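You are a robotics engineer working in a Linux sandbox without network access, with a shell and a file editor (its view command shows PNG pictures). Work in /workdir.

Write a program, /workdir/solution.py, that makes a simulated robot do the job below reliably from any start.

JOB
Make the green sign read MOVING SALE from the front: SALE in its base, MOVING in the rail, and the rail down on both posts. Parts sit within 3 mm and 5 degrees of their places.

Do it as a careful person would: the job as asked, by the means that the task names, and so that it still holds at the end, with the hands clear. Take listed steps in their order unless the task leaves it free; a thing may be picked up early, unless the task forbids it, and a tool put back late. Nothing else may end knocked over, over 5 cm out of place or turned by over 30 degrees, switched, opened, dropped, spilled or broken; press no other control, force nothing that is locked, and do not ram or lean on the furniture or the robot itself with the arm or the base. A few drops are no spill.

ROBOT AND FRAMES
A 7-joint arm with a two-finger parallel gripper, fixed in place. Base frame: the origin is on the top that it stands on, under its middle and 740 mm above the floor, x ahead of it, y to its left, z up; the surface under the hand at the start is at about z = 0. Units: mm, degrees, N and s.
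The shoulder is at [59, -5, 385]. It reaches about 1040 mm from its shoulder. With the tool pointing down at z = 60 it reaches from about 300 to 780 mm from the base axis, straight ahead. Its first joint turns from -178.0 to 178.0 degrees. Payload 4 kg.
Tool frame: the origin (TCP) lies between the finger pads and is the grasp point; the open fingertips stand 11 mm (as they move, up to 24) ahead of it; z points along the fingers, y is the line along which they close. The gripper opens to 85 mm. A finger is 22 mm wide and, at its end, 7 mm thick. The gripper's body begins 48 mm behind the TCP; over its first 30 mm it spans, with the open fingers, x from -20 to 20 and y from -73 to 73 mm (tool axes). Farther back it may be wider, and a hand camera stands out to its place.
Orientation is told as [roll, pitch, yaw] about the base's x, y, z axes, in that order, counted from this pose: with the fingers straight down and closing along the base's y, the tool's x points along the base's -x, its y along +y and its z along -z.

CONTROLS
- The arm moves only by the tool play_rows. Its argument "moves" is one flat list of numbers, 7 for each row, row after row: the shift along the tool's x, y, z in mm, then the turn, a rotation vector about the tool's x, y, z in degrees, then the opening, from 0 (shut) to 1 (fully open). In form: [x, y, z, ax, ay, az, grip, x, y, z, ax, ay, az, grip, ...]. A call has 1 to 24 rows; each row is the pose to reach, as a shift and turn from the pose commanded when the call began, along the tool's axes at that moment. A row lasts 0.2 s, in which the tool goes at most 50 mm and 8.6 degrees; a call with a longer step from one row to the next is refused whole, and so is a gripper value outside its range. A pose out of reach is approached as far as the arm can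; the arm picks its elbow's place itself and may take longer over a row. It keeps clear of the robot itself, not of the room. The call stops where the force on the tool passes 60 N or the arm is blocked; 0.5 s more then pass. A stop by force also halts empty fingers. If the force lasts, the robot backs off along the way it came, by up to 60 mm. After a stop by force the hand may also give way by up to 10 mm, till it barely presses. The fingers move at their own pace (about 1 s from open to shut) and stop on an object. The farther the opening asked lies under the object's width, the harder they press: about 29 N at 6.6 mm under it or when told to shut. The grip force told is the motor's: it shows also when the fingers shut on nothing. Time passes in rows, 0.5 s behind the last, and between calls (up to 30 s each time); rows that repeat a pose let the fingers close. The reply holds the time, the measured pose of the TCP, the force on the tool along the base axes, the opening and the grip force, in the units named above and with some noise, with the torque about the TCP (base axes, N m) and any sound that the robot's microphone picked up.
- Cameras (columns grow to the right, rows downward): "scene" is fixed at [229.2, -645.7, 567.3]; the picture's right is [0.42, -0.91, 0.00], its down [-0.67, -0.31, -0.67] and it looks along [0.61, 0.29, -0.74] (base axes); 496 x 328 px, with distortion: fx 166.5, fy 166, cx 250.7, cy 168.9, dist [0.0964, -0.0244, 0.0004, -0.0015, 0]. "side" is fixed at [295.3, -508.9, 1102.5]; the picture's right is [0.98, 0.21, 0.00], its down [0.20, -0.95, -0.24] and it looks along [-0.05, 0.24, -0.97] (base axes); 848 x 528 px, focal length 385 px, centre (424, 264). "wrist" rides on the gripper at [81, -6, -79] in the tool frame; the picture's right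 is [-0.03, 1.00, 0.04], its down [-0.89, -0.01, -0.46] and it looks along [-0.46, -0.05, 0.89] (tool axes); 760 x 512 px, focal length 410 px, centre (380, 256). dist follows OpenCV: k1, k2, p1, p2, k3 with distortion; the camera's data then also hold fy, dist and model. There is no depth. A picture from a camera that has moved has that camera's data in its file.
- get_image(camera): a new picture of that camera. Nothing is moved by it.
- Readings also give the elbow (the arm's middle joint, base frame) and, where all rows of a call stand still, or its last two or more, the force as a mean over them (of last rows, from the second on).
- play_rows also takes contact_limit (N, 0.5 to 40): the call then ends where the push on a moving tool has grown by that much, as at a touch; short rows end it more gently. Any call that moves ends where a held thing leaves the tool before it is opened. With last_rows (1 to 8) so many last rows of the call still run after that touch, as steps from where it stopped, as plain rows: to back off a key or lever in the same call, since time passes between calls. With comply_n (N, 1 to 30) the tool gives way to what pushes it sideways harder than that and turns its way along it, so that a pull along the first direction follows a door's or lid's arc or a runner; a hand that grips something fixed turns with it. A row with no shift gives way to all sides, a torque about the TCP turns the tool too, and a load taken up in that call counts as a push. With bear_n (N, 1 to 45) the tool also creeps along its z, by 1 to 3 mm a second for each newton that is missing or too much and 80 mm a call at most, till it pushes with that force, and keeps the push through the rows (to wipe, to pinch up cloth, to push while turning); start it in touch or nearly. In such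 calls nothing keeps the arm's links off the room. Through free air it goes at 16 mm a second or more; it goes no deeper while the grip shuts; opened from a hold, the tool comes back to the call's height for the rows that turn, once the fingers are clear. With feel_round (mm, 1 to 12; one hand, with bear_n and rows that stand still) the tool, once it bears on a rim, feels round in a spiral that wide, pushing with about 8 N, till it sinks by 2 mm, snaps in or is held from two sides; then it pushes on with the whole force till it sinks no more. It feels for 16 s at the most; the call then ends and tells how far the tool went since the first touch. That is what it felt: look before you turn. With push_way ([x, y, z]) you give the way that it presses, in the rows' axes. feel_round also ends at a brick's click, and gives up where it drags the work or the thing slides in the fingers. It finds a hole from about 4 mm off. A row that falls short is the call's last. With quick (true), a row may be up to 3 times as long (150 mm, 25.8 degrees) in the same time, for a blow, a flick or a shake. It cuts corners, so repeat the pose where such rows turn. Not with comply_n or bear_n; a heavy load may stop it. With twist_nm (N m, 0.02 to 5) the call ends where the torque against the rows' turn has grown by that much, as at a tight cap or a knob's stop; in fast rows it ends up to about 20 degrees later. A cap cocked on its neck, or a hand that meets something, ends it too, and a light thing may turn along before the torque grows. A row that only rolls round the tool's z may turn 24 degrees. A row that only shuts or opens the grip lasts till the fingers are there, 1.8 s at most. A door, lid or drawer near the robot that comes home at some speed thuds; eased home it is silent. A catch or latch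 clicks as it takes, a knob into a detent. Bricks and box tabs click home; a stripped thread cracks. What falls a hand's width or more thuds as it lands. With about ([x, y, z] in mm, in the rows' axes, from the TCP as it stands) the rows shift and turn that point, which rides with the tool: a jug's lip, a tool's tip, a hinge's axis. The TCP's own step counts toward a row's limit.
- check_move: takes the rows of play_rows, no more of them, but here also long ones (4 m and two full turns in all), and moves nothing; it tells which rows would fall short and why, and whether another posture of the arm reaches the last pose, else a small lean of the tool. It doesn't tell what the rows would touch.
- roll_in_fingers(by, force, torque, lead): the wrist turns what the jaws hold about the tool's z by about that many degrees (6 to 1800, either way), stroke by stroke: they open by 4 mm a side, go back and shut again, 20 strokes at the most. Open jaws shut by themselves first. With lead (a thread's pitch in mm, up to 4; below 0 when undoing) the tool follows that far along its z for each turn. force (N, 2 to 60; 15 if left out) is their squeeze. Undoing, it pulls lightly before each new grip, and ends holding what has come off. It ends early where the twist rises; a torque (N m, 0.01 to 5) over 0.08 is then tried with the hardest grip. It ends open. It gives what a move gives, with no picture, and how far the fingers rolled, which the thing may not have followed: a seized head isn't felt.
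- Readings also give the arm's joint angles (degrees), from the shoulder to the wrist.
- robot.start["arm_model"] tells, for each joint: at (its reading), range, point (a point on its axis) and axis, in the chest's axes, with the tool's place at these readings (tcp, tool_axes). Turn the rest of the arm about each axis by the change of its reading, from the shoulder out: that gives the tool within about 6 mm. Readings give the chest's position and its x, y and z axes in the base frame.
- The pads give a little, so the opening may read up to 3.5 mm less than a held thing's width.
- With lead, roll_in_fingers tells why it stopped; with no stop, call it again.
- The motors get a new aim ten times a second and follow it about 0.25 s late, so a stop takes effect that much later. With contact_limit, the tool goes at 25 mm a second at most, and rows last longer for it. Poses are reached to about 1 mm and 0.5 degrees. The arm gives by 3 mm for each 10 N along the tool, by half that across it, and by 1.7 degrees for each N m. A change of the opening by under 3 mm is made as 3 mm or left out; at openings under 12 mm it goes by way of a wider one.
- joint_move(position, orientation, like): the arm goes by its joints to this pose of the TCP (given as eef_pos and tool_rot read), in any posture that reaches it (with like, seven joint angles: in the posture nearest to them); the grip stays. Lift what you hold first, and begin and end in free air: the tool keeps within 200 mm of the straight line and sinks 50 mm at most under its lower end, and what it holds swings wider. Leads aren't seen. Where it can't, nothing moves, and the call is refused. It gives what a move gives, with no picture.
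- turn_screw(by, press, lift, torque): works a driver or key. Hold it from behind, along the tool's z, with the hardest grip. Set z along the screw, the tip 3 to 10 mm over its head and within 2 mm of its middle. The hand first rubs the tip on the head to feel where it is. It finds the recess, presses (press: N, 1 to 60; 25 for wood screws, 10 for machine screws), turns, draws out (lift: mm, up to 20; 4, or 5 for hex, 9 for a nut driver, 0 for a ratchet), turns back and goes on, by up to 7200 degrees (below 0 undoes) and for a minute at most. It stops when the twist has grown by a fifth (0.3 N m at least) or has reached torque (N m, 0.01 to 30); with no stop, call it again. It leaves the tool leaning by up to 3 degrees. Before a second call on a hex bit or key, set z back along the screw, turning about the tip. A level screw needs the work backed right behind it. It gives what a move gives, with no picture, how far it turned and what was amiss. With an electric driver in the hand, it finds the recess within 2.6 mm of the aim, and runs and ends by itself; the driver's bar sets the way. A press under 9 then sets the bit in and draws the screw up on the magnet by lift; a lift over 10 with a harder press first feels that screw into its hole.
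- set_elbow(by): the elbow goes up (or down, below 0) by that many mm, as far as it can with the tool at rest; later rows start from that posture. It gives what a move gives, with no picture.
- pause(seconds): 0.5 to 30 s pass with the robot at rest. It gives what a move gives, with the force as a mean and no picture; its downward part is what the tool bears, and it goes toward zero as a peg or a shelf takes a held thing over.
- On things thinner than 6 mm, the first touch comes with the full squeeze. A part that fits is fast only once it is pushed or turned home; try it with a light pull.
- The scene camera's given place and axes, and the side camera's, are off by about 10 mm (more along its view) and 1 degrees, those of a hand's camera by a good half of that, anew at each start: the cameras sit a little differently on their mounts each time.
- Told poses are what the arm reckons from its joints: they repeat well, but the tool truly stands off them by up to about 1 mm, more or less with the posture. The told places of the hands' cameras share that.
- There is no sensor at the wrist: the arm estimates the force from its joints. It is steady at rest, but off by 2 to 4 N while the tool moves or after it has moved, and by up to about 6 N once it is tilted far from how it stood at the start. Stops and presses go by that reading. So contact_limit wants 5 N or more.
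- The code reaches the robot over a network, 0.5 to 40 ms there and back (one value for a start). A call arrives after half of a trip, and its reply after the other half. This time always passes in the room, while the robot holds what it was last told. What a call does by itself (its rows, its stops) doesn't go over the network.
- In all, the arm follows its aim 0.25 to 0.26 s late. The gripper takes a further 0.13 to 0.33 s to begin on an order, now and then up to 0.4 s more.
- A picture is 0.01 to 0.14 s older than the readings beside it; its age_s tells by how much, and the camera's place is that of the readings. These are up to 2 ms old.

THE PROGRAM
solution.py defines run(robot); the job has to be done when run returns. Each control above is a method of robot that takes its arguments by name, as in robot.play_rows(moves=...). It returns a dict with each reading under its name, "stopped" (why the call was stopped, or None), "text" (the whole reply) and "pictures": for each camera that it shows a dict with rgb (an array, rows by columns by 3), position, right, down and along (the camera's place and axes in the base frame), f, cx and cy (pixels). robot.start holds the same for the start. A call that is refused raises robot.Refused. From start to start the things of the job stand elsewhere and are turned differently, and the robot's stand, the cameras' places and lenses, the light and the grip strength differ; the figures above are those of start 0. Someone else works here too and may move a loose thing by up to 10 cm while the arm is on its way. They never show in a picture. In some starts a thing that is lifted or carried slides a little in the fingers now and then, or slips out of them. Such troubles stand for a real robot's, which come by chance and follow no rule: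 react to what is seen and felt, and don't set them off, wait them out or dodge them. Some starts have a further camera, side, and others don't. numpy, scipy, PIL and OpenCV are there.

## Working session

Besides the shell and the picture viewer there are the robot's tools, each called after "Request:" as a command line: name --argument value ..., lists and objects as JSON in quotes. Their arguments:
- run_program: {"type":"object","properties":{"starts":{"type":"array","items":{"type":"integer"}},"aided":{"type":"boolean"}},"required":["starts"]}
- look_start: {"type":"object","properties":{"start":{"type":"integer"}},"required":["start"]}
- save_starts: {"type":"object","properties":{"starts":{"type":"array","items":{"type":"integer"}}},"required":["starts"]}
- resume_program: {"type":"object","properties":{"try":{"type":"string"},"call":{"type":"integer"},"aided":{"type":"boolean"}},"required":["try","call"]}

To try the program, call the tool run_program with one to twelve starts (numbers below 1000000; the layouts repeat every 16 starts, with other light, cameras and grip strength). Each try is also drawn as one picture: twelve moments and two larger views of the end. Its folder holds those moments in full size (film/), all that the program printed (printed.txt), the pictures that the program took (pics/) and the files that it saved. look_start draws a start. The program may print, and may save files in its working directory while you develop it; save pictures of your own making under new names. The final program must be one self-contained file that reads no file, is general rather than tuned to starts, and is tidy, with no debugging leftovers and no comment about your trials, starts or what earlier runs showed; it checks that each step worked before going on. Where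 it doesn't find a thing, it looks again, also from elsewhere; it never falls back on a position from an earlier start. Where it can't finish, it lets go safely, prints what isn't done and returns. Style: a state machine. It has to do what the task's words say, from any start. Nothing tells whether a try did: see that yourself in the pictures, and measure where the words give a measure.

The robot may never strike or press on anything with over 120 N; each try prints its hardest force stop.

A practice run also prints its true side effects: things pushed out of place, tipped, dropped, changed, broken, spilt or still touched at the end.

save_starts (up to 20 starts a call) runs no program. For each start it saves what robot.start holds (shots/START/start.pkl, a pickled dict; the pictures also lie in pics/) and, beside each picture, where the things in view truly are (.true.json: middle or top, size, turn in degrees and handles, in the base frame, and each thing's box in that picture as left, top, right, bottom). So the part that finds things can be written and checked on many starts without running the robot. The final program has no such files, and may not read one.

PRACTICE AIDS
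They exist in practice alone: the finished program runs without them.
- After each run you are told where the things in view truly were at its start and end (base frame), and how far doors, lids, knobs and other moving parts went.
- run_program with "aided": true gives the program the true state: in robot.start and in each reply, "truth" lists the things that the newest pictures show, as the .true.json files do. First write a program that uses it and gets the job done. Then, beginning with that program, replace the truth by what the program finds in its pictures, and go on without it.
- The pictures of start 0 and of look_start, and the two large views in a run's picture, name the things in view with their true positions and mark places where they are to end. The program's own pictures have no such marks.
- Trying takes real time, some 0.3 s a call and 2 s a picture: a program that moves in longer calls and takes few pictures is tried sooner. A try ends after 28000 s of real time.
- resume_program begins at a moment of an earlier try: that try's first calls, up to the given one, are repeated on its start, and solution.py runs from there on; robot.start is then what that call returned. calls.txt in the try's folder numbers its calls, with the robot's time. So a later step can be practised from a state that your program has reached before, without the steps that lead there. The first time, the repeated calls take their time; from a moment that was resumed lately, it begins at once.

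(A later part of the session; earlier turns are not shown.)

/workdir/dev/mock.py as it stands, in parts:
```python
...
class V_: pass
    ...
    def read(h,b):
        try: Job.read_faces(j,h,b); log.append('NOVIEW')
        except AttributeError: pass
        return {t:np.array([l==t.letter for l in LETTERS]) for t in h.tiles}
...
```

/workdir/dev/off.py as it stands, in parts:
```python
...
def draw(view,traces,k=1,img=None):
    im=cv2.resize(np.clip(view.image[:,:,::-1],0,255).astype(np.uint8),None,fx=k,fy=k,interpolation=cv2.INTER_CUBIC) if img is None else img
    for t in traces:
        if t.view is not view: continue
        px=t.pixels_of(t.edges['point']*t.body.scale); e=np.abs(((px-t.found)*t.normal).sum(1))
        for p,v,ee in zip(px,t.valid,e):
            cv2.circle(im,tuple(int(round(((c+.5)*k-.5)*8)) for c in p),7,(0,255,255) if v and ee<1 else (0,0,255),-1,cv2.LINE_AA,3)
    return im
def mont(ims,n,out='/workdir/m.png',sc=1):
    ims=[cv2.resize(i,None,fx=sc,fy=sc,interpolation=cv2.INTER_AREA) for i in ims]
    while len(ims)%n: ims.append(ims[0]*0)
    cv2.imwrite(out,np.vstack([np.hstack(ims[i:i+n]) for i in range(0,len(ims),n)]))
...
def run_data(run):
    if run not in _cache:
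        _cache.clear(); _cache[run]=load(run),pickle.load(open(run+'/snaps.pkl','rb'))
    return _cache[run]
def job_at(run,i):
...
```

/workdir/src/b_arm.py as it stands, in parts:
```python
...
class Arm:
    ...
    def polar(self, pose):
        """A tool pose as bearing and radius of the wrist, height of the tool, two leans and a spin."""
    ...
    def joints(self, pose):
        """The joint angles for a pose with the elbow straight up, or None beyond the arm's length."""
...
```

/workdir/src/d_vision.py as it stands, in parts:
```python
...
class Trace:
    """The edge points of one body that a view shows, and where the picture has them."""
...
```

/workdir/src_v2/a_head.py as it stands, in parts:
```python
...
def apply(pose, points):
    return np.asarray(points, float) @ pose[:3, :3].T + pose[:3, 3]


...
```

Request:
run_program --starts '[1,4,10,13,14,15,34,35]' --aided true

```text
start 1: the program ran to its end; ended at 645 s after 364 calls; force stops 0; side effects: none; picture: runs/017_start1/film.png
truly, at the start (base frame, mm): sign rail middle [295.0, 36.0, 4.0], turned -148.0 degrees; letter tile middle [212.0, -403.0, 39.0], turned 53.0 degrees; letter tile middle [711.0, -13.0, 39.0], turned 38.0 degrees; letter tile middle [598.0, 249.0, 39.0], turned 64.0 degrees; letter tile middle [40.0, -240.0, 39.0], turned 42.0 degrees; letter tile middle [660.0, -53.0, 39.0], turned 38.0 degrees; letter tile middle [569.0, 190.0, 39.0], turned 64.0 degrees; letter tile middle [88.0, -196.0, 39.0], turned -137.0 degrees; letter tile middle [172.0, -455.0, 39.0], turned -128.0 degrees; letter tile middle [251.0, -351.0, 39.0], turned 52.0 degrees; letter tile middle [762.0, 28.0, 39.0], turned 38.0 degrees; sign base middle [405.0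, -84.0, 61.0], turned -141.0 degrees
truly, at the end (base frame, mm): sign rail middle [405.0, -85.0, 106.0], turned -141.0 degrees; letter tile middle [469.0, -32.0, 47.0], turned -141.0 degrees; letter tile middle [426.0, -67.0, 47.0], turned -141.0 degrees; letter tile middle [383.0, -101.0, 47.0], turned -141.0 degrees; letter tile middle [341.0, -137.0, 47.0], turned -141.0 degrees; letter tile middle [511.0, 3.0, 142.0], turned -141.0 degrees; letter tile middle [469.0, -32.0, 142.0], turned -140.0 degrees; letter tile middle [426.0, -67.0, 142.0], turned -141.0 degrees; letter tile middle [384.0, -102.0, 142.0], turned -141.0 degrees; letter tile middle [341.0, -137.0, 142.0], turned -141.0 degrees; letter tile middle [298.0, -172.0, 142.0], turned -141.0 degrees; sign base middle [405.0, -84.0, 61.0], turned -141.0 degrees; tile rack middle [711.0, -13.0, 4.0], turned -142.0 degrees; tile rack middle [584.0, 219.0, 4.0], turned -116.0 degrees
The sign reads MOVING SALE.
real 703 s cpu 39 s

start 4: the program ran to its end; ended at 617 s after 346 calls; force stops 0; side effects: none; picture: runs/017_start4/film.png
truly, at the start (base frame, mm): sign rail middle [326.0, -59.0, 6.0], turned -45.0 degrees; letter tile middle [769.0, -141.0, 40.0], turned 155.0 degrees; letter tile middle [323.0, 312.0, 40.0], turned 147.0 degrees; letter tile middle [143.0, 250.0, 40.0], turned 180.0 degrees; letter tile middle [573.0, -267.0, 40.0], turned 119.0 degrees; letter tile middle [377.0, 278.0, 40.0], turned 147.0 degrees; letter tile middle [207.0, 249.0, 40.0], turned 180.0 degrees; letter tile middle [543.0, -211.0, 40.0], turned 119.0 degrees; letter tile middle [829.0, -163.0, 40.0], turned 159.0 degrees; letter tile middle [710.0, -119.0, 40.0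], turned 159.0 degrees; letter tile middle [270.0, 346.0, 40.0], turned 147.0 degrees; tile rack middle [323.0, 312.0, 6.0], turned -33.0 degrees; sign base middle [408.0, 46.0, 62.0], turned -45.0 degrees; tile rack middle [175.0, 250.0, 6.0], turned 0.0 degrees
truly, at the end (base frame, mm): sign rail middle [408.0, 46.0, 106.0], turned -45.0 degrees; letter tile middle [350.0, 103.0, 48.0], turned -44.0 degrees; letter tile middle [389.0, 65.0, 48.0], turned -44.0 degrees; letter tile middle [427.0, 28.0, 48.0], turned -45.0 degrees; letter tile middle [465.0, -11.0, 48.0], turned -45.0 degrees; letter tile middle [312.0, 140.0, 140.0], turned -45.0 degrees; letter tile middle [351.0, 103.0, 140.0], turned -45.0 degrees; letter tile middle [389.0, 65.0, 140.0], turned -44.0 degrees; letter tile middle [427.0, 27.0, 140.0], turned -45.0 degrees; letter tile middle [465.0, -10.0, 140.0], turned -45.0 degrees; letter tile middle [503.0, -48.0, 140.0], turned -45.0 degrees; sign base middle [408.0, 46.0, 62.0], turned -45.0 degrees; tile rack middle [558.0, -239.0, 6.0], turned -61.0 degrees; tile rack middle [323.0, 312.0, 6.0], turned -33.0 degrees; tile rack middle [175.0, 249.0, 6.0], turned 0.0 degrees
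The sign reads MOVING SALE.
real 689 s cpu 37 s

start 10: the program ran to its end; ended at 1061 s after 537 calls; force stops 0; side effects: none; picture: runs/017_start10/film.png
truly, at the start (base frame, mm): sign rail middle [337.0, -131.0, 4.0], turned -31.0 degrees; letter tile middle [819.0, -109.0, 38.0], turned 131.0 degrees; letter tile middle [291.0, 382.0, 38.0], turned 135.0 degrees; letter tile middle [166.0, 214.0, 38.0], turned 143.0 degrees; letter tile middle [634.0, -301.0, 38.0], turned 122.0 degrees; letter tile middle [336.0, 338.0, 38.0], turned 135.0 degrees; letter tile middle [216.0, 176.0, 38.0], turned 147.0 degrees; letter tile middle [600.0, -248.0, 38.0], turned 122.0 degrees; letter tile middle [860.0, -156.0, 38.0], turned -52.0 degrees; letter tile middle [777.0, -62.0, 38.0], turned 133.0 degrees; letter tile middle [247.0, 426.0, 38.0], turned -44.0 degrees; sign base middle [474.0, 30.0, 59.0], turned -38.0 degrees; tile rack middle [819.0, -109.0, 4.0], turned -49.0 degrees; tile rack middle [617.0, -275.0, 4.0], turned -58.0 degrees; tile rack middle [191.0, 195.0, 4.0], turned -37.0 degrees
truly, at the end (base frame, mm): sign rail middle [474.0, 32.0, 103.0], turned -38.0 degrees; letter tile middle [411.0, 80.0, 45.0], turned -38.0 degrees; letter tile middle [453.0, 47.0, 45.0], turned -38.0 degrees; letter tile middle [495.0, 15.0, 45.0], turned -38.0 degrees; letter tile middle [537.0, -18.0, 45.0], turned -38.0 degrees; letter tile middle [368.0, 113.0, 137.0], turned -38.0 degrees; letter tile middle [410.0, 81.0, 137.0], turned -38.0 degrees; letter tile middle [453.0, 48.0, 137.0], turned -38.0 degrees; letter tile middle [495.0, 15.0, 137.0], turned -38.0 degrees; letter tile middle [537.0, -18.0, 137.0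], turned -38.0 degrees; letter tile middle [579.0, -50.0, 137.0], turned -38.0 degrees; sign base middle [474.0, 31.0, 59.0], turned -38.0 degrees; tile rack middle [191.0, 194.0, 4.0], turned -37.0 degrees
PARK_TILE: the arm did not arrive (out of reach)
RECOVER: the arm did not arrive (out of reach)
PARK_TILE: the arm did not arrive (the held thing left the tool; the commanded pose is now the measured one)
The sign reads MOVING SALE.
real 1169 s cpu 123 s

start 13: the program ran to its end; ended at 1470 s after 709 calls; force stops 0; side effects: none; picture: runs/017_start13/film.png
truly, at the start (base frame, mm): sign rail middle [184.0, 200.0, 7.0], turned -92.0 degrees; letter tile middle [393.0, -108.0, 43.0], turned 84.0 degrees; letter tile middle [464.0, 572.0, 43.0], turned 102.0 degrees; letter tile middle [218.0, 638.0, 43.0], turned 72.0 degrees; letter tile middle [262.0, -123.0, 43.0], turned 68.0 degrees; letter tile middle [478.0, 508.0, 43.0], turned 102.0 degrees; letter tile middle [197.0, 576.0, 43.0], turned 72.0 degrees; letter tile middle [289.0, -64.0, 43.0], turned 65.0 degrees; letter tile middle [386.0, -173.0, 43.0], turned 84.0 degrees; letter tile middle [401.0, -43.0, 43.0], turned 84.0 degrees; letter tile middle [450.0, 636.0, 43.0], turned -81.0 degrees; sign base middle [317.0, 254.0, 65.0], turned -93.0 degrees; tile rack middle [464.0, 572.0, 7.0], turned -78.0 degrees
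truly, at the end (base frame, mm): sign rail middle [317.0, 254.0, 110.0], turned -93.0 degrees; letter tile middle [321.0, 337.0, 50.0], turned -93.0 degrees; letter tile middle [319.0, 282.0, 50.0], turned -93.0 degrees; letter tile middle [315.0, 226.0, 50.0], turned -93.0 degrees; letter tile middle [312.0, 171.0, 50.0], turned -93.0 degrees; letter tile middle [324.0, 393.0, 146.0], turned -93.0 degrees; letter tile middle [321.0, 337.0, 146.0], turned -93.0 degrees; letter tile middle [318.0, 282.0, 146.0], turned -93.0 degrees; letter tile middle [315.0, 227.0, 146.0], turned -93.0 degrees; letter tile middle [312.0, 171.0, 146.0], turned -93.0 degrees; letter tile middle [310.0, 115.0, 146.0], turned -93.0 degrees; sign base middle [317.0, 254.0, 65.0], turned -93.0 degrees; tile rack middle [275.0, -93.0, 7.0], turned -115.0 degrees
SEAT_TILE: the arm did not arrive (the held thing left the tool; the commanded pose is now the measured one)
FETCH_TILE: the arm did not arrive (stopped in row 4: the held thing left the tool; the commanded pose is now the measured one)
SEAT_TILE: the arm did not arrive (stopped in row 4: the held thing left the tool; the commanded pose is now the measured one)
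PARK_TILE: the arm did not arrive (the held thing left the tool; the commanded pose is now the measured one)
The sign reads MOVING SALE.
real 1541 s cpu 198 s

start 14: the program ran to its end; ended at 542 s after 327 calls; force stops 0; side effects: none; picture: runs/017_start14/film.png
truly, at the start (base frame, mm): sign rail middle [211.0, 211.0, 2.0], turned -96.0 degrees; letter tile middle [389.0, -296.0, 35.0], turned 76.0 degrees; letter tile middle [402.0, 471.0, 35.0], turned 109.0 degrees; letter tile middle [310.0, 447.0, 35.0], turned -104.0 degrees; letter tile middle [201.0, -241.0, 35.0], turned -129.0 degrees; letter tile middle [424.0, 414.0, 35.0], turned 111.0 degrees; letter tile middle [292.0, 389.0, 35.0], turned 73.0 degrees; letter tile middle [240.0, -194.0, 35.0], turned 49.0 degrees; letter tile middle [374.0, -355.0, 35.0], turned 76.0 degrees; letter tile middle [404.0, -236.0, 35.0], turned 76.0 degrees; letter tile middle [380.0, 528.0, 35.0], turned 111.0 degrees; sign base middle [323.0, 114.0, 56.0], turned -102.0 degrees; tile rack middle [389.0, -296.0, 2.0], turned -104.0 degrees; tile rack middle [220.0, -218.0, 2.0], turned -130.0 degrees
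truly, at the end (base frame, mm): sign rail middle [323.0, 115.0, 98.0], turned -102.0 degrees; letter tile middle [339.0, 190.0, 43.0], turned -102.0 degrees; letter tile middle [328.0, 140.0, 43.0], turned -102.0 degrees; letter tile middle [318.0, 90.0, 43.0], turned -102.0 degrees; letter tile middle [307.0, 39.0, 43.0], turned -102.0 degrees; letter tile middle [349.0, 242.0, 131.0], turned -101.0 degrees; letter tile middle [339.0, 191.0, 131.0], turned -102.0 degrees; letter tile middle [328.0, 141.0, 131.0], turned -102.0 degrees; letter tile middle [318.0, 90.0, 131.0], turned -102.0 degrees; letter tile middle [308.0, 39.0, 131.0], turned -102.0 degrees; letter tile middle [297.0, -11.0, 131.0], turned -101.0 degrees; sign base middle [323.0, 115.0, 56.0], turned -102.0 degrees; tile rack middle [301.0, 418.0, 2.0], turned -107.0 degrees
The sign reads MOVING SALE.
real 607 s cpu 22 s

start 15: the program ran to its end; ended at 590 s after 345 calls; force stops 0; side effects: none; picture: runs/017_start15/film.png
truly, at the start (base frame, mm): sign rail middle [204.0, 288.0, 8.0], turned -87.0 degrees; letter tile middle [470.0, -101.0, 42.0], turned 79.0 degrees; letter tile middle [409.0, 588.0, 42.0], turned 60.0 degrees; letter tile middle [249.0, 609.0, 42.0], turned 116.0 degrees; letter tile middle [283.0, -126.0, 42.0], turned 89.0 degrees; letter tile middle [378.0, 533.0, 42.0], turned 60.0 degrees; letter tile middle [273.0, 550.0, 42.0], turned 112.0 degrees; letter tile middle [284.0, -63.0, 42.0], turned 89.0 degrees; letter tile middle [458.0, -163.0, 42.0], turned 79.0 degrees; letter tile middle [482.0, -38.0, 42.0], turned 79.0 degrees; letter tile middle [441.0, 643.0, 42.0], turned 60.0 degrees; sign base middle [350.0, 250.0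, 64.0], turned -96.0 degrees; tile rack middle [409.0, 588.0, 8.0], turned -120.0 degrees; tile rack middle [261.0, 579.0, 8.0], turned -68.0 degrees
truly, at the end (base frame, mm): sign rail middle [350.0, 250.0, 108.0], turned -96.0 degrees; letter tile middle [358.0, 330.0, 50.0], turned -96.0 degrees; letter tile middle [353.0, 276.0, 50.0], turned -97.0 degrees; letter tile middle [347.0, 222.0, 50.0], turned -96.0 degrees; letter tile middle [341.0, 170.0, 50.0], turned -96.0 degrees; letter tile middle [364.0, 384.0, 142.0], turned -96.0 degrees; letter tile middle [358.0, 330.0, 142.0], turned -96.0 degrees; letter tile middle [352.0, 277.0, 142.0], turned -96.0 degrees; letter tile middle [346.0, 223.0, 142.0], turned -96.0 degrees; letter tile middle [341.0, 170.0, 142.0], turned -96.0 degrees; letter tile middle [335.0, 117.0, 142.0], turned -96.0 degrees; sign base middle [350.0, 250.0, 64.0], turned -96.0 degrees
The sign reads MOVING SALE.
real 651 s cpu 39 s

start 34: the program ran to its end; ended at 513 s after 308 calls; force stops 0; side effects: none; picture: runs/017_start34/film.png
truly, at the start (base frame, mm): sign rail middle [344.0, 116.0, 2.0], turned -141.0 degrees; letter tile middle [310.0, -322.0, 35.0], turned 41.0 degrees; letter tile middle [733.0, 105.0, 35.0], turned 38.0 degrees; letter tile middle [561.0, 374.0, 35.0], turned 26.0 degrees; letter tile middle [233.0, -241.0, 35.0], turned 41.0 degrees; letter tile middle [684.0, 67.0, 35.0], turned 38.0 degrees; letter tile middle [506.0, 347.0, 35.0], turned 26.0 degrees; letter tile middle [279.0, -200.0, 35.0], turned 41.0 degrees; letter tile middle [260.0, -358.0, 35.0], turned 38.0 degrees; letter tile middle [359.0, -285.0, 35.0], turned 36.0 degrees; letter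 tile middle [781.0, 143.0, 35.0], turned 38.0 degrees; sign base middle [473.0, 31.0, 56.0], turned -130.0 degrees; tile rack middle [310.0, -322.0, 2.0], turned -144.0 degrees; tile rack middle [256.0, -221.0, 2.0], turned -139.0 degrees
truly, at the end (base frame, mm): sign rail middle [473.0, 31.0, 99.0], turned -130.0 degrees; letter tile middle [524.0, 91.0, 43.0], turned -130.0 degrees; letter tile middle [490.0, 51.0, 43.0], turned -130.0 degrees; letter tile middle [457.0, 11.0, 43.0], turned -130.0 degrees; letter tile middle [423.0, -28.0, 43.0], turned -130.0 degrees; letter tile middle [557.0, 131.0, 132.0], turned -130.0 degrees; letter tile middle [524.0, 91.0, 132.0], turned -130.0 degrees; letter tile middle [490.0, 52.0, 132.0], turned -130.0 degrees; letter tile middle [456.0, 12.0, 132.0], turned -130.0 degrees; letter tile middle [422.0, -28.0, 132.0], turned -130.0 degrees; letter tile middle [389.0, -68.0, 132.0], turned -130.0 degrees; sign base middle [473.0, 31.0, 56.0], turned -130.0 degrees; tile rack middle [733.0, 105.0, 2.0], turned -142.0 degrees; tile rack middle [533.0, 360.0, 2.0], turned -154.0 degrees
The sign reads MOVING SALE.
real 564 s cpu 21 s

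start 35: the program ran to its end; ended at 1340 s after 885 calls; force stops 0; side effects: none; picture: runs/017_start35/film.png
truly, at the start (base frame, mm): sign rail middle [298.0, 8.0, 9.0], turned -141.0 degrees; letter tile middle [197.0, -362.0, 44.0], turned 9.0 degrees; letter tile middle [651.0, -10.0, 44.0], turned 43.0 degrees; letter tile middle [622.0, 198.0, 44.0], turned 38.0 degrees; letter tile middle [61.0, -248.0, 44.0], turned 1.0 degrees; letter tile middle [605.0, -52.0, 44.0], turned 43.0 degrees; letter tile middle [572.0, 159.0, 44.0], turned 41.0 degrees; letter tile middle [124.0, -247.0, 44.0], turned 1.0 degrees; letter tile middle [135.0, -372.0, 44.0], turned 9.0 degrees; letter tile middle [259.0, -352.0, 44.0], turned 5.0 degrees; letter tile middle [697.0, 33.0, 44.0], turned 43.0 degrees; tile rack middle [597.0, 178.0, 9.0], turned -142.0 degrees
truly, at the end (base frame, mm): sign rail middle [394.0, 86.0, 9.0], turned -132.0 degrees; letter tile middle [417.0, -41.0, 51.0], turned -132.0 degrees; letter tile middle [382.0, -81.0, 51.0], turned -132.0 degrees; letter tile middle [345.0, -120.0, 51.0], turned -132.0 degrees; letter tile middle [309.0, -159.0, 51.0], turned -132.0 degrees; letter tile middle [483.0, 184.0, 44.0], turned -132.0 degrees; letter tile middle [447.0, 144.0, 44.0], turned -133.0 degrees; letter tile middle [412.0, 105.0, 44.0], turned -132.0 degrees; letter tile middle [376.0, 66.0, 44.0], turned -132.0 degrees; letter tile middle [340.0, 26.0, 44.0], turned -132.0 degrees; letter tile middle [304.0, -13.0, 44.0], turned -132.0 degrees; sign base middle [363.0, -100.0, 65.0], turned -132.0 degrees; tile rack middle [597.0, 178.0, 9.0], turned -142.0 degrees; tile rack middle [651.0,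 -10.0, 9.0], turned -137.0 degrees
FETCH_RAIL: a part is no longer where it was
RECOVER: the part does not go in
RECOVER: the part does not go in
RECOVER: the part does not go in
RECOVER: the part does not go in
RECOVER: the part does not go in
RECOVER: the part does not go in
RECOVER: the part does not go in
RECOVER: the part does not go in
RECOVER: the part does not go in
RECOVER: the part does not go in
RECOVER: the part does not go in
Not done: the rail on the posts
real 2408 s cpu 46 s
```

```bash
cd /workdir && grep -B12 -A12 -m1 TROUBLE runs/017_start35/notes.txt | cut -c1-170; echo; grep -v -e refit -e relocate -e seated -e CHOOSE runs/017_start10/notes.txt | grep -B6 -A22 -m1 TROUBLE | cut -c1-200; echo; grep -e TROUBLE -e close -e wide -e PARK\  -e TILE\ [A-Z] runs/017_start13/notes.txt | cut -c1-130; cat runs/017*/notes.txt | grep seated | awk '{print $3}' | sort -n | head -20 | tr '\n' ' '
```

```text
310   seated 0.708
310 CHOOSE 520.3
310 INSPECT 520.3
315   refit 430.0 0.77 0.78 [-0.1  -0.09 -0.23] [ 0.01  0.   -0.38]
315   read [('S', 0.97), ('A', 0.98), ('L', 0.98), ('E', 0.96)]
319   refit 420.0 0.78 0.78 [-0.4   0.3   0.03] [0.01 0.   0.09]
319   read [('M', 0.96), ('O', 0.97), ('V', 0.98), ('I', 0.99), ('N', 0.96), ('G', 0.95)]
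319 FETCH_RAIL 538.2
322   refit 420.0 0.86 0.87 [ 0.82 -0.61 -0.07] [-0.01  0.   -0.02]
327   picked 0.84 [-0.01  0.11 -0.05] [-0.09 -0.02  0.07] y -0.06 32.3
330   load [-14.     0.     8.25] 32.3
330   refit 430.0 0.00 0.00 [ 0.  0. -0.] [-0. -0.  0.]
330 TROUBLE a part is no longer where it was
330 RECOVER 552.5
334   lower 0 0 [-1.76  0.02 16.33] [ 0.86  1.87 -5.5 ] True
336   load [0. 0. 0.] 32.3
338   lower 0 0 [-1.52  0.24 16.32] [ 0.06 -0.21 -3.9 ] True
340   load [0. 0. 0.] 32.3
342   lower 2 0 [ 0.58 -0.07 16.42] [-0.16  1.21 -3.8 ] True
344   load [0. 0. 0.] 32.3
346   lower -2 0 [-2.65  0.82 15.59] [ 0.21  3.04 -5.3 ] True
348   load [0. 0. 0.] 32.3
350   lower 0 1.6 [ 1.17  1.17 15.99] [ 0.3   0.41 -6.7 ] True
352   load [0. 0. 0.] 32.3
354   lower 0 -1.6 [-0.03 -1.22 15.99] [-0.65  1.3  -4.  ] True

226   picked 0.89 [-0.49 -0.07 -0.03] [0.08 0.   0.04] y 0.01 11.6
227 PARK_TILE 436.6
229       >> REFUSED joint_move it found no way there; nothing moved
236       >> REFUSED joint_move it found no way there; nothing moved
237       >> out of reach, approached as far as the arm can: row 2 (row 2: joint 6, 7 at its end (1 is at the shoulder); short by 10.0 mm and 8.0 degrees)
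238       >> out of reach, approached as far as the arm can: row 1 (row 1: joint 6, 7 at its end (1 is at the shoulder); short by 9.0 mm and 7.0 degrees)
238 TROUBLE the arm did not arrive (out of reach)
238 RECOVER 446.1
239       >> REFUSED joint_move it found no way there; nothing moved
240       >> out of reach, approached as far as the arm can: row 1 (row 1: joint 6, 7 at its end (1 is at the shoulder); short by 14.0 mm and 7.0 degrees)
240 TROUBLE the arm did not arrive (out of reach)
240 RECOVER 446.8
259 PARK_TILE 482.1
262   load [18.   0.  -7.5] 11.3
264   lower 0 0 [ 0.13 -0.3  -3.16] [-0.1  -1.11  0.3 ] False
267 FIND_TILE 507.9
280   close 4 52.64 0.859 [541.83 238.37   4.27] [-0.01  0.    1.  ]
280 FETCH_TILE 529.9
280 TILE O 11.424 0.954 [33.18 61.35  0.   75.49 14.63 53.5  41.88] lean 15.0
287   picked 0.85 [-0.23 -0.09 -0.01] [-0.12  0.01  0.13] y 0.09 11.6
288 SEAT_TILE 558.4
292   load [0. 0. 0.] 11.3
294   lower 0 0 [-0.27  0.46 -0.11] [ 2.06 -0.49  6.8 ] False
298 FETCH_TILE 573.7
298 TILE V 11.424 0.722 [-23.23  58.08   0.    79.27   4.51  38.61 142.3 ] lean 5.001
308   picked 0.91 [-0.71 -0.11  0.04] [-0.16 -0.    0.15] y 0.06 11.6
309 SEAT_TILE 592.8
314   load [0. 0. 0.] 11.3
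316   lower 0 0 [0.08 0.2  0.2 ] [-0.42  1.26 10.4 ] False

49 TILE S 11.838 0.509 [-22.43  43.59   0.   124.18 -19.65  14.42 125.19] lean 4.999
62 TROUBLE the arm did not arrive (the held thing left the tool; the commanded pose is now the measured one)
99   close 4 60.26 0.988 [ 367.35 -113.06   25.93] [-0.1  -0.93 -0.34]
99 PARK [482.56 154.11   1.9 ] [ 0. -1.  0.] [ 33.11  59.28   0.   102.13  47.3   34.06  33.68]
99 TILE S 49.325 8.621 [-15.34  49.84   0.   132.25  88.23   7.28 -65.39] lean 7.637
134   close 4 71.918 0.853 [482.84 153.25   2.34] [-0.    1.    0.01]
134 PARK [482.56 154.11   7.82] [0. 0. 1.] [ -7.79  66.15   0.    90.67 -47.09  58.65 -24.06]
134 TILE S 49.325 9.524 [ -9.96  70.02   0.    86.97 -45.66  59.1  156.71] lean 45.0
144 TROUBLE the arm did not arrive (stopped in row 4: the held thing left the tool; the commanded pose is now the measured one)
186   close 4 73.919 0.853 [483.15 153.42   2.04] [0.   1.   0.02]
186 PARK [482.56 154.11   7.82] [0. 0. 1.] [ -7.79  66.15   0.    90.67 -47.09  58.65 -24.06]
186 TILE S 49.325 9.522 [ -9.91  70.05   0.    86.82 -45.58  59.19 156.63] lean 45.0
222   close 4 49.484 0.842 [483.   153.48   8.95] [ 0.   -0.01  1.  ]
222 TILE S 11.838 0.0 [ 19.94  49.28   0.   106.07   0.    24.65   0.36] lean 0.0
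241 TILE A 11.838 0.374 [  54.75   74.78    0.     36.08   -0.     69.14 -132.55] lean 0.001
262 TILE L 11.838 0.462 [76.31 63.73  0.   63.15  0.47 48.13 -4.31] lean 5.0
283 TILE E 11.838 3.68 [-54.03  45.91   0.   138.88 -72.6   18.06  13.46] lean 20.0
323 TILE M 11.838 0.372 [  50.59   67.58    0.     53.42   -0.     59.   -128.35] lean 0.003
335 TROUBLE the arm did not arrive (stopped in row 4: the held thing left the tool; the commanded pose is now the measured one)
371   close 4 40.936 0.909 [463.63 545.98  42.42] [-1. -0.  0.]
371 PARK [484.05 245.2   20.64] [-1. -0.  0.] [26.43 54.2   0.   97.39  0.   28.42 93.57]
371 TILE M 11.838 0.125 [  55.29   75.16    0.     36.55   -0.02   68.03 -135.49] lean 0.265
408   close 4 51.295 0.827 [484.53 245.78  20.54] [-1.    0.01 -0.  ]
408 PARK [484.05 245.2    7.82] [0. 0. 1.] [  4.29  67.24   0.    83.06 -45.93  62.47 149.78]
408 TILE M 11.838 4.625 [  1.41  70.23   0.    79.1  -43.92  64.02 -30.03] lean 45.0
419 TROUBLE the arm did not arrive (the held thing left the tool; the commanded pose is now the measured one)
458   close 4 64.298 0.903 [587.86 320.91   2.05] [-0.03 -1.    0.01]
458 PARK [484.05 245.2    7.82] [0. 0. 1.] [  1.05  62.92   0.   107.98 -82.03  45.55 -12.79]
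458 TILE M 49.325 9.459 [  8.02  81.47   0.    49.94 -44.38  72.87 132.12] lean 45.0
493   close 4 42.081 0.849 [483.68 245.78   7.99] [ 0. -0.  1.]
493 TILE M 11.838 0.0 [ 30.1   51.84   0.    97.78   0.    30.38 -30.49] lean 0.0
514 TILE O 11.838 0.634 [76.37 62.56  0.   66.09 -0.45 56.33 -4.06] lean 5.0
533 TILE V 11.838 7.944 [ -51.83   51.17    0.    140.73  -84.56   26.62 -155.75] lean 30.0
575 TILE I 11.838 0.603 [-31.74  44.5    0.   119.84 -14.48  18.35 -50.73] lean 5.0
597 TILE N 11.838 1.286 [-20.67  45.09   0.   124.54 -46.65  20.18 -30.36] lean 15.002
619 PARK [484.05 245.2    7.82] [0. 0. 1.] [  35.52   54.88    0.     90.83   12.49   40.82 -135.45]
619 TILE G 11.838 0.615 [55.19 76.32  0.   33.62 -8.17 63.44 50.34] lean 9.999
656   close 4 49.978 0.856 [484.79 245.11   8.41] [0.   0.02 1.  ]
656 TILE G 11.838 2.075 [ 17.84  51.56   0.   106.64 -52.22  24.35 -59.1 ] lean 20.0
0.677 0.685 0.692 0.708 0.708 0.708 0.708 0.715 0.715 0.715 0.731 0.738 0.738 0.738 0.738 0.746 0.746 0.746 0.754 0.762 
```

```bash
cd /workdir && cat > /tmp/t17.py <<'E'
exec(open('dev/off.py').read())
ims=[]
for run,i in (('runs/017_start35',327),('runs/017_start35',330)):
    j,v=job_at(run,i); 
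    ims.append(draw(v,[Trace(v,j.rail,(),False,0.0)],1)); print([t for t in v.truth if t['name']=='sign rail'],apply(j.rail.pose,[0,0,11*j.scale]))
for run in ('runs/017_start34','runs/017_start1'):
    L,S=run_data(run); i=[i for i,s in S.items() if s['load']=='rail'][-1]; j,v=job_at(run,i); ims.append(draw(v,[Trace(v,j.rail,(),False,0.0)],1))
mont(ims,2)
L,S=run_data('runs/017_start10'); j,v=job_at('runs/017_start10',226)
for i in range(226,242):
    n,kw,r=L[i]
    if isinstance(r,dict) and 'joint angles' in r: j.arm.reading=r; print(i,n,np.round(r['joint angles']),j.arm.joints(j.arm.pose).round(),j.arm.polar(j.arm.pose).round())
    else: print(i,n,np.round(kw.get('like',0)),np.round(kw.get('position',0)))
E
python3 /tmp/t17.py
```

```text
[{'name': 'sign rail', 'centre': [394.0, 84.0, 9.0], 'size': [399.0, 32.0, 21.0], 'yaw': -132.0, 'tilt': 0, 'foot_top_z': [-1.0, 20.0]}] [393.22  83.23   8.66]
[{'name': 'sign rail', 'centre': [395.0, 84.0, 167.0], 'size': [399.0, 32.0, 21.0], 'yaw': -132.0, 'tilt': 0, 'foot_top_z': [157.0, 178.0]}] [394.39  83.67 166.71]
226 get_image 0 0
227 play_rows [  9.  47. -19. 140. -34.   6. 153.] [  24.   45.    0.  140.  -72.   18. -167.] [ 24. 270.  81.  17.  10. 119.]
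228 play_rows [-18.  23. -52. 133.  -1.  39. 164.] [  23.   15.    0.  134.  -25.   44. -167.] [ 23. 269. 231.  17.  10. 173.]
229 joint_move [ 20.  21.   0. 122. -26.  44. -78.] [325. 198. 231.]
230 play_rows [-23.  29. -61. 131.  10.  39. 166.] [  23.   16.    0.  132.  -26.   44. -153.] [  23.  280.  230.   17.    9. -173.]
231 play_rows [-27.  36. -69. 129.  21.  42. 170.] [  22.   17.    0.  130.  -26.   44. -137.] [  22.  294.  230.   18.    8. -157.]
232 play_rows [-29.  44. -77. 127.  33.  46. 170.] [  22.   18.    0.  128.  -26.   44. -123.] [  22.  304.  230.   18.    7. -143.]
233 play_rows [-30.  52. -85. 124.  43.  54. 176.] [  21.   19.    0.  126.  -26.   44. -108.] [  21.  318.  231.   18.    6. -128.]
234 play_rows [-29.  68. -98. 122.  57.  69. 176.] [ 21.  20.   0. 124. -26.  44. -93.] [  21.  329.  230.   18.    5. -113.]
235 play_rows [ -19.   92. -120.  121.   69.   99.  175.] [ 20.  21.   0. 122. -26.  44. -78.] [ 20. 340. 231.  18.   4. -98.]
236 joint_move [ 17.  28.   0. 109. -27.  45.  11.] [431. 213. 231.]
237 play_rows [  -9.  103. -136.  120.   73.  117.  175.] [ 20.  22.   0. 121. -26.  44. -71.] [ 20. 344. 230.  18.   4. -91.]
238 play_rows [  -9.  103. -136.  120.   73.  117.  175.] [ 20.  22.   0. 121. -26.  44. -71.] [ 20. 344. 230.  18.   4. -91.]
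239 joint_move [ 54.   7.   0. 111. -12.  47. -35.] [263. 359. 355.]
240 play_rows [  -9.  102. -135.  121.   73.  117.  175.] [ 21.  21.   0. 122. -26.  43. -71.] [ 21. 340. 232.  18.   3. -91.]
241 joint_move [ 50.   2. -14. 101.   0.  44.   0.] [ 63.   1.   0. 101.  -0.  44.   1.] [ 63. 316. 479.   0. -33.   0.]
```

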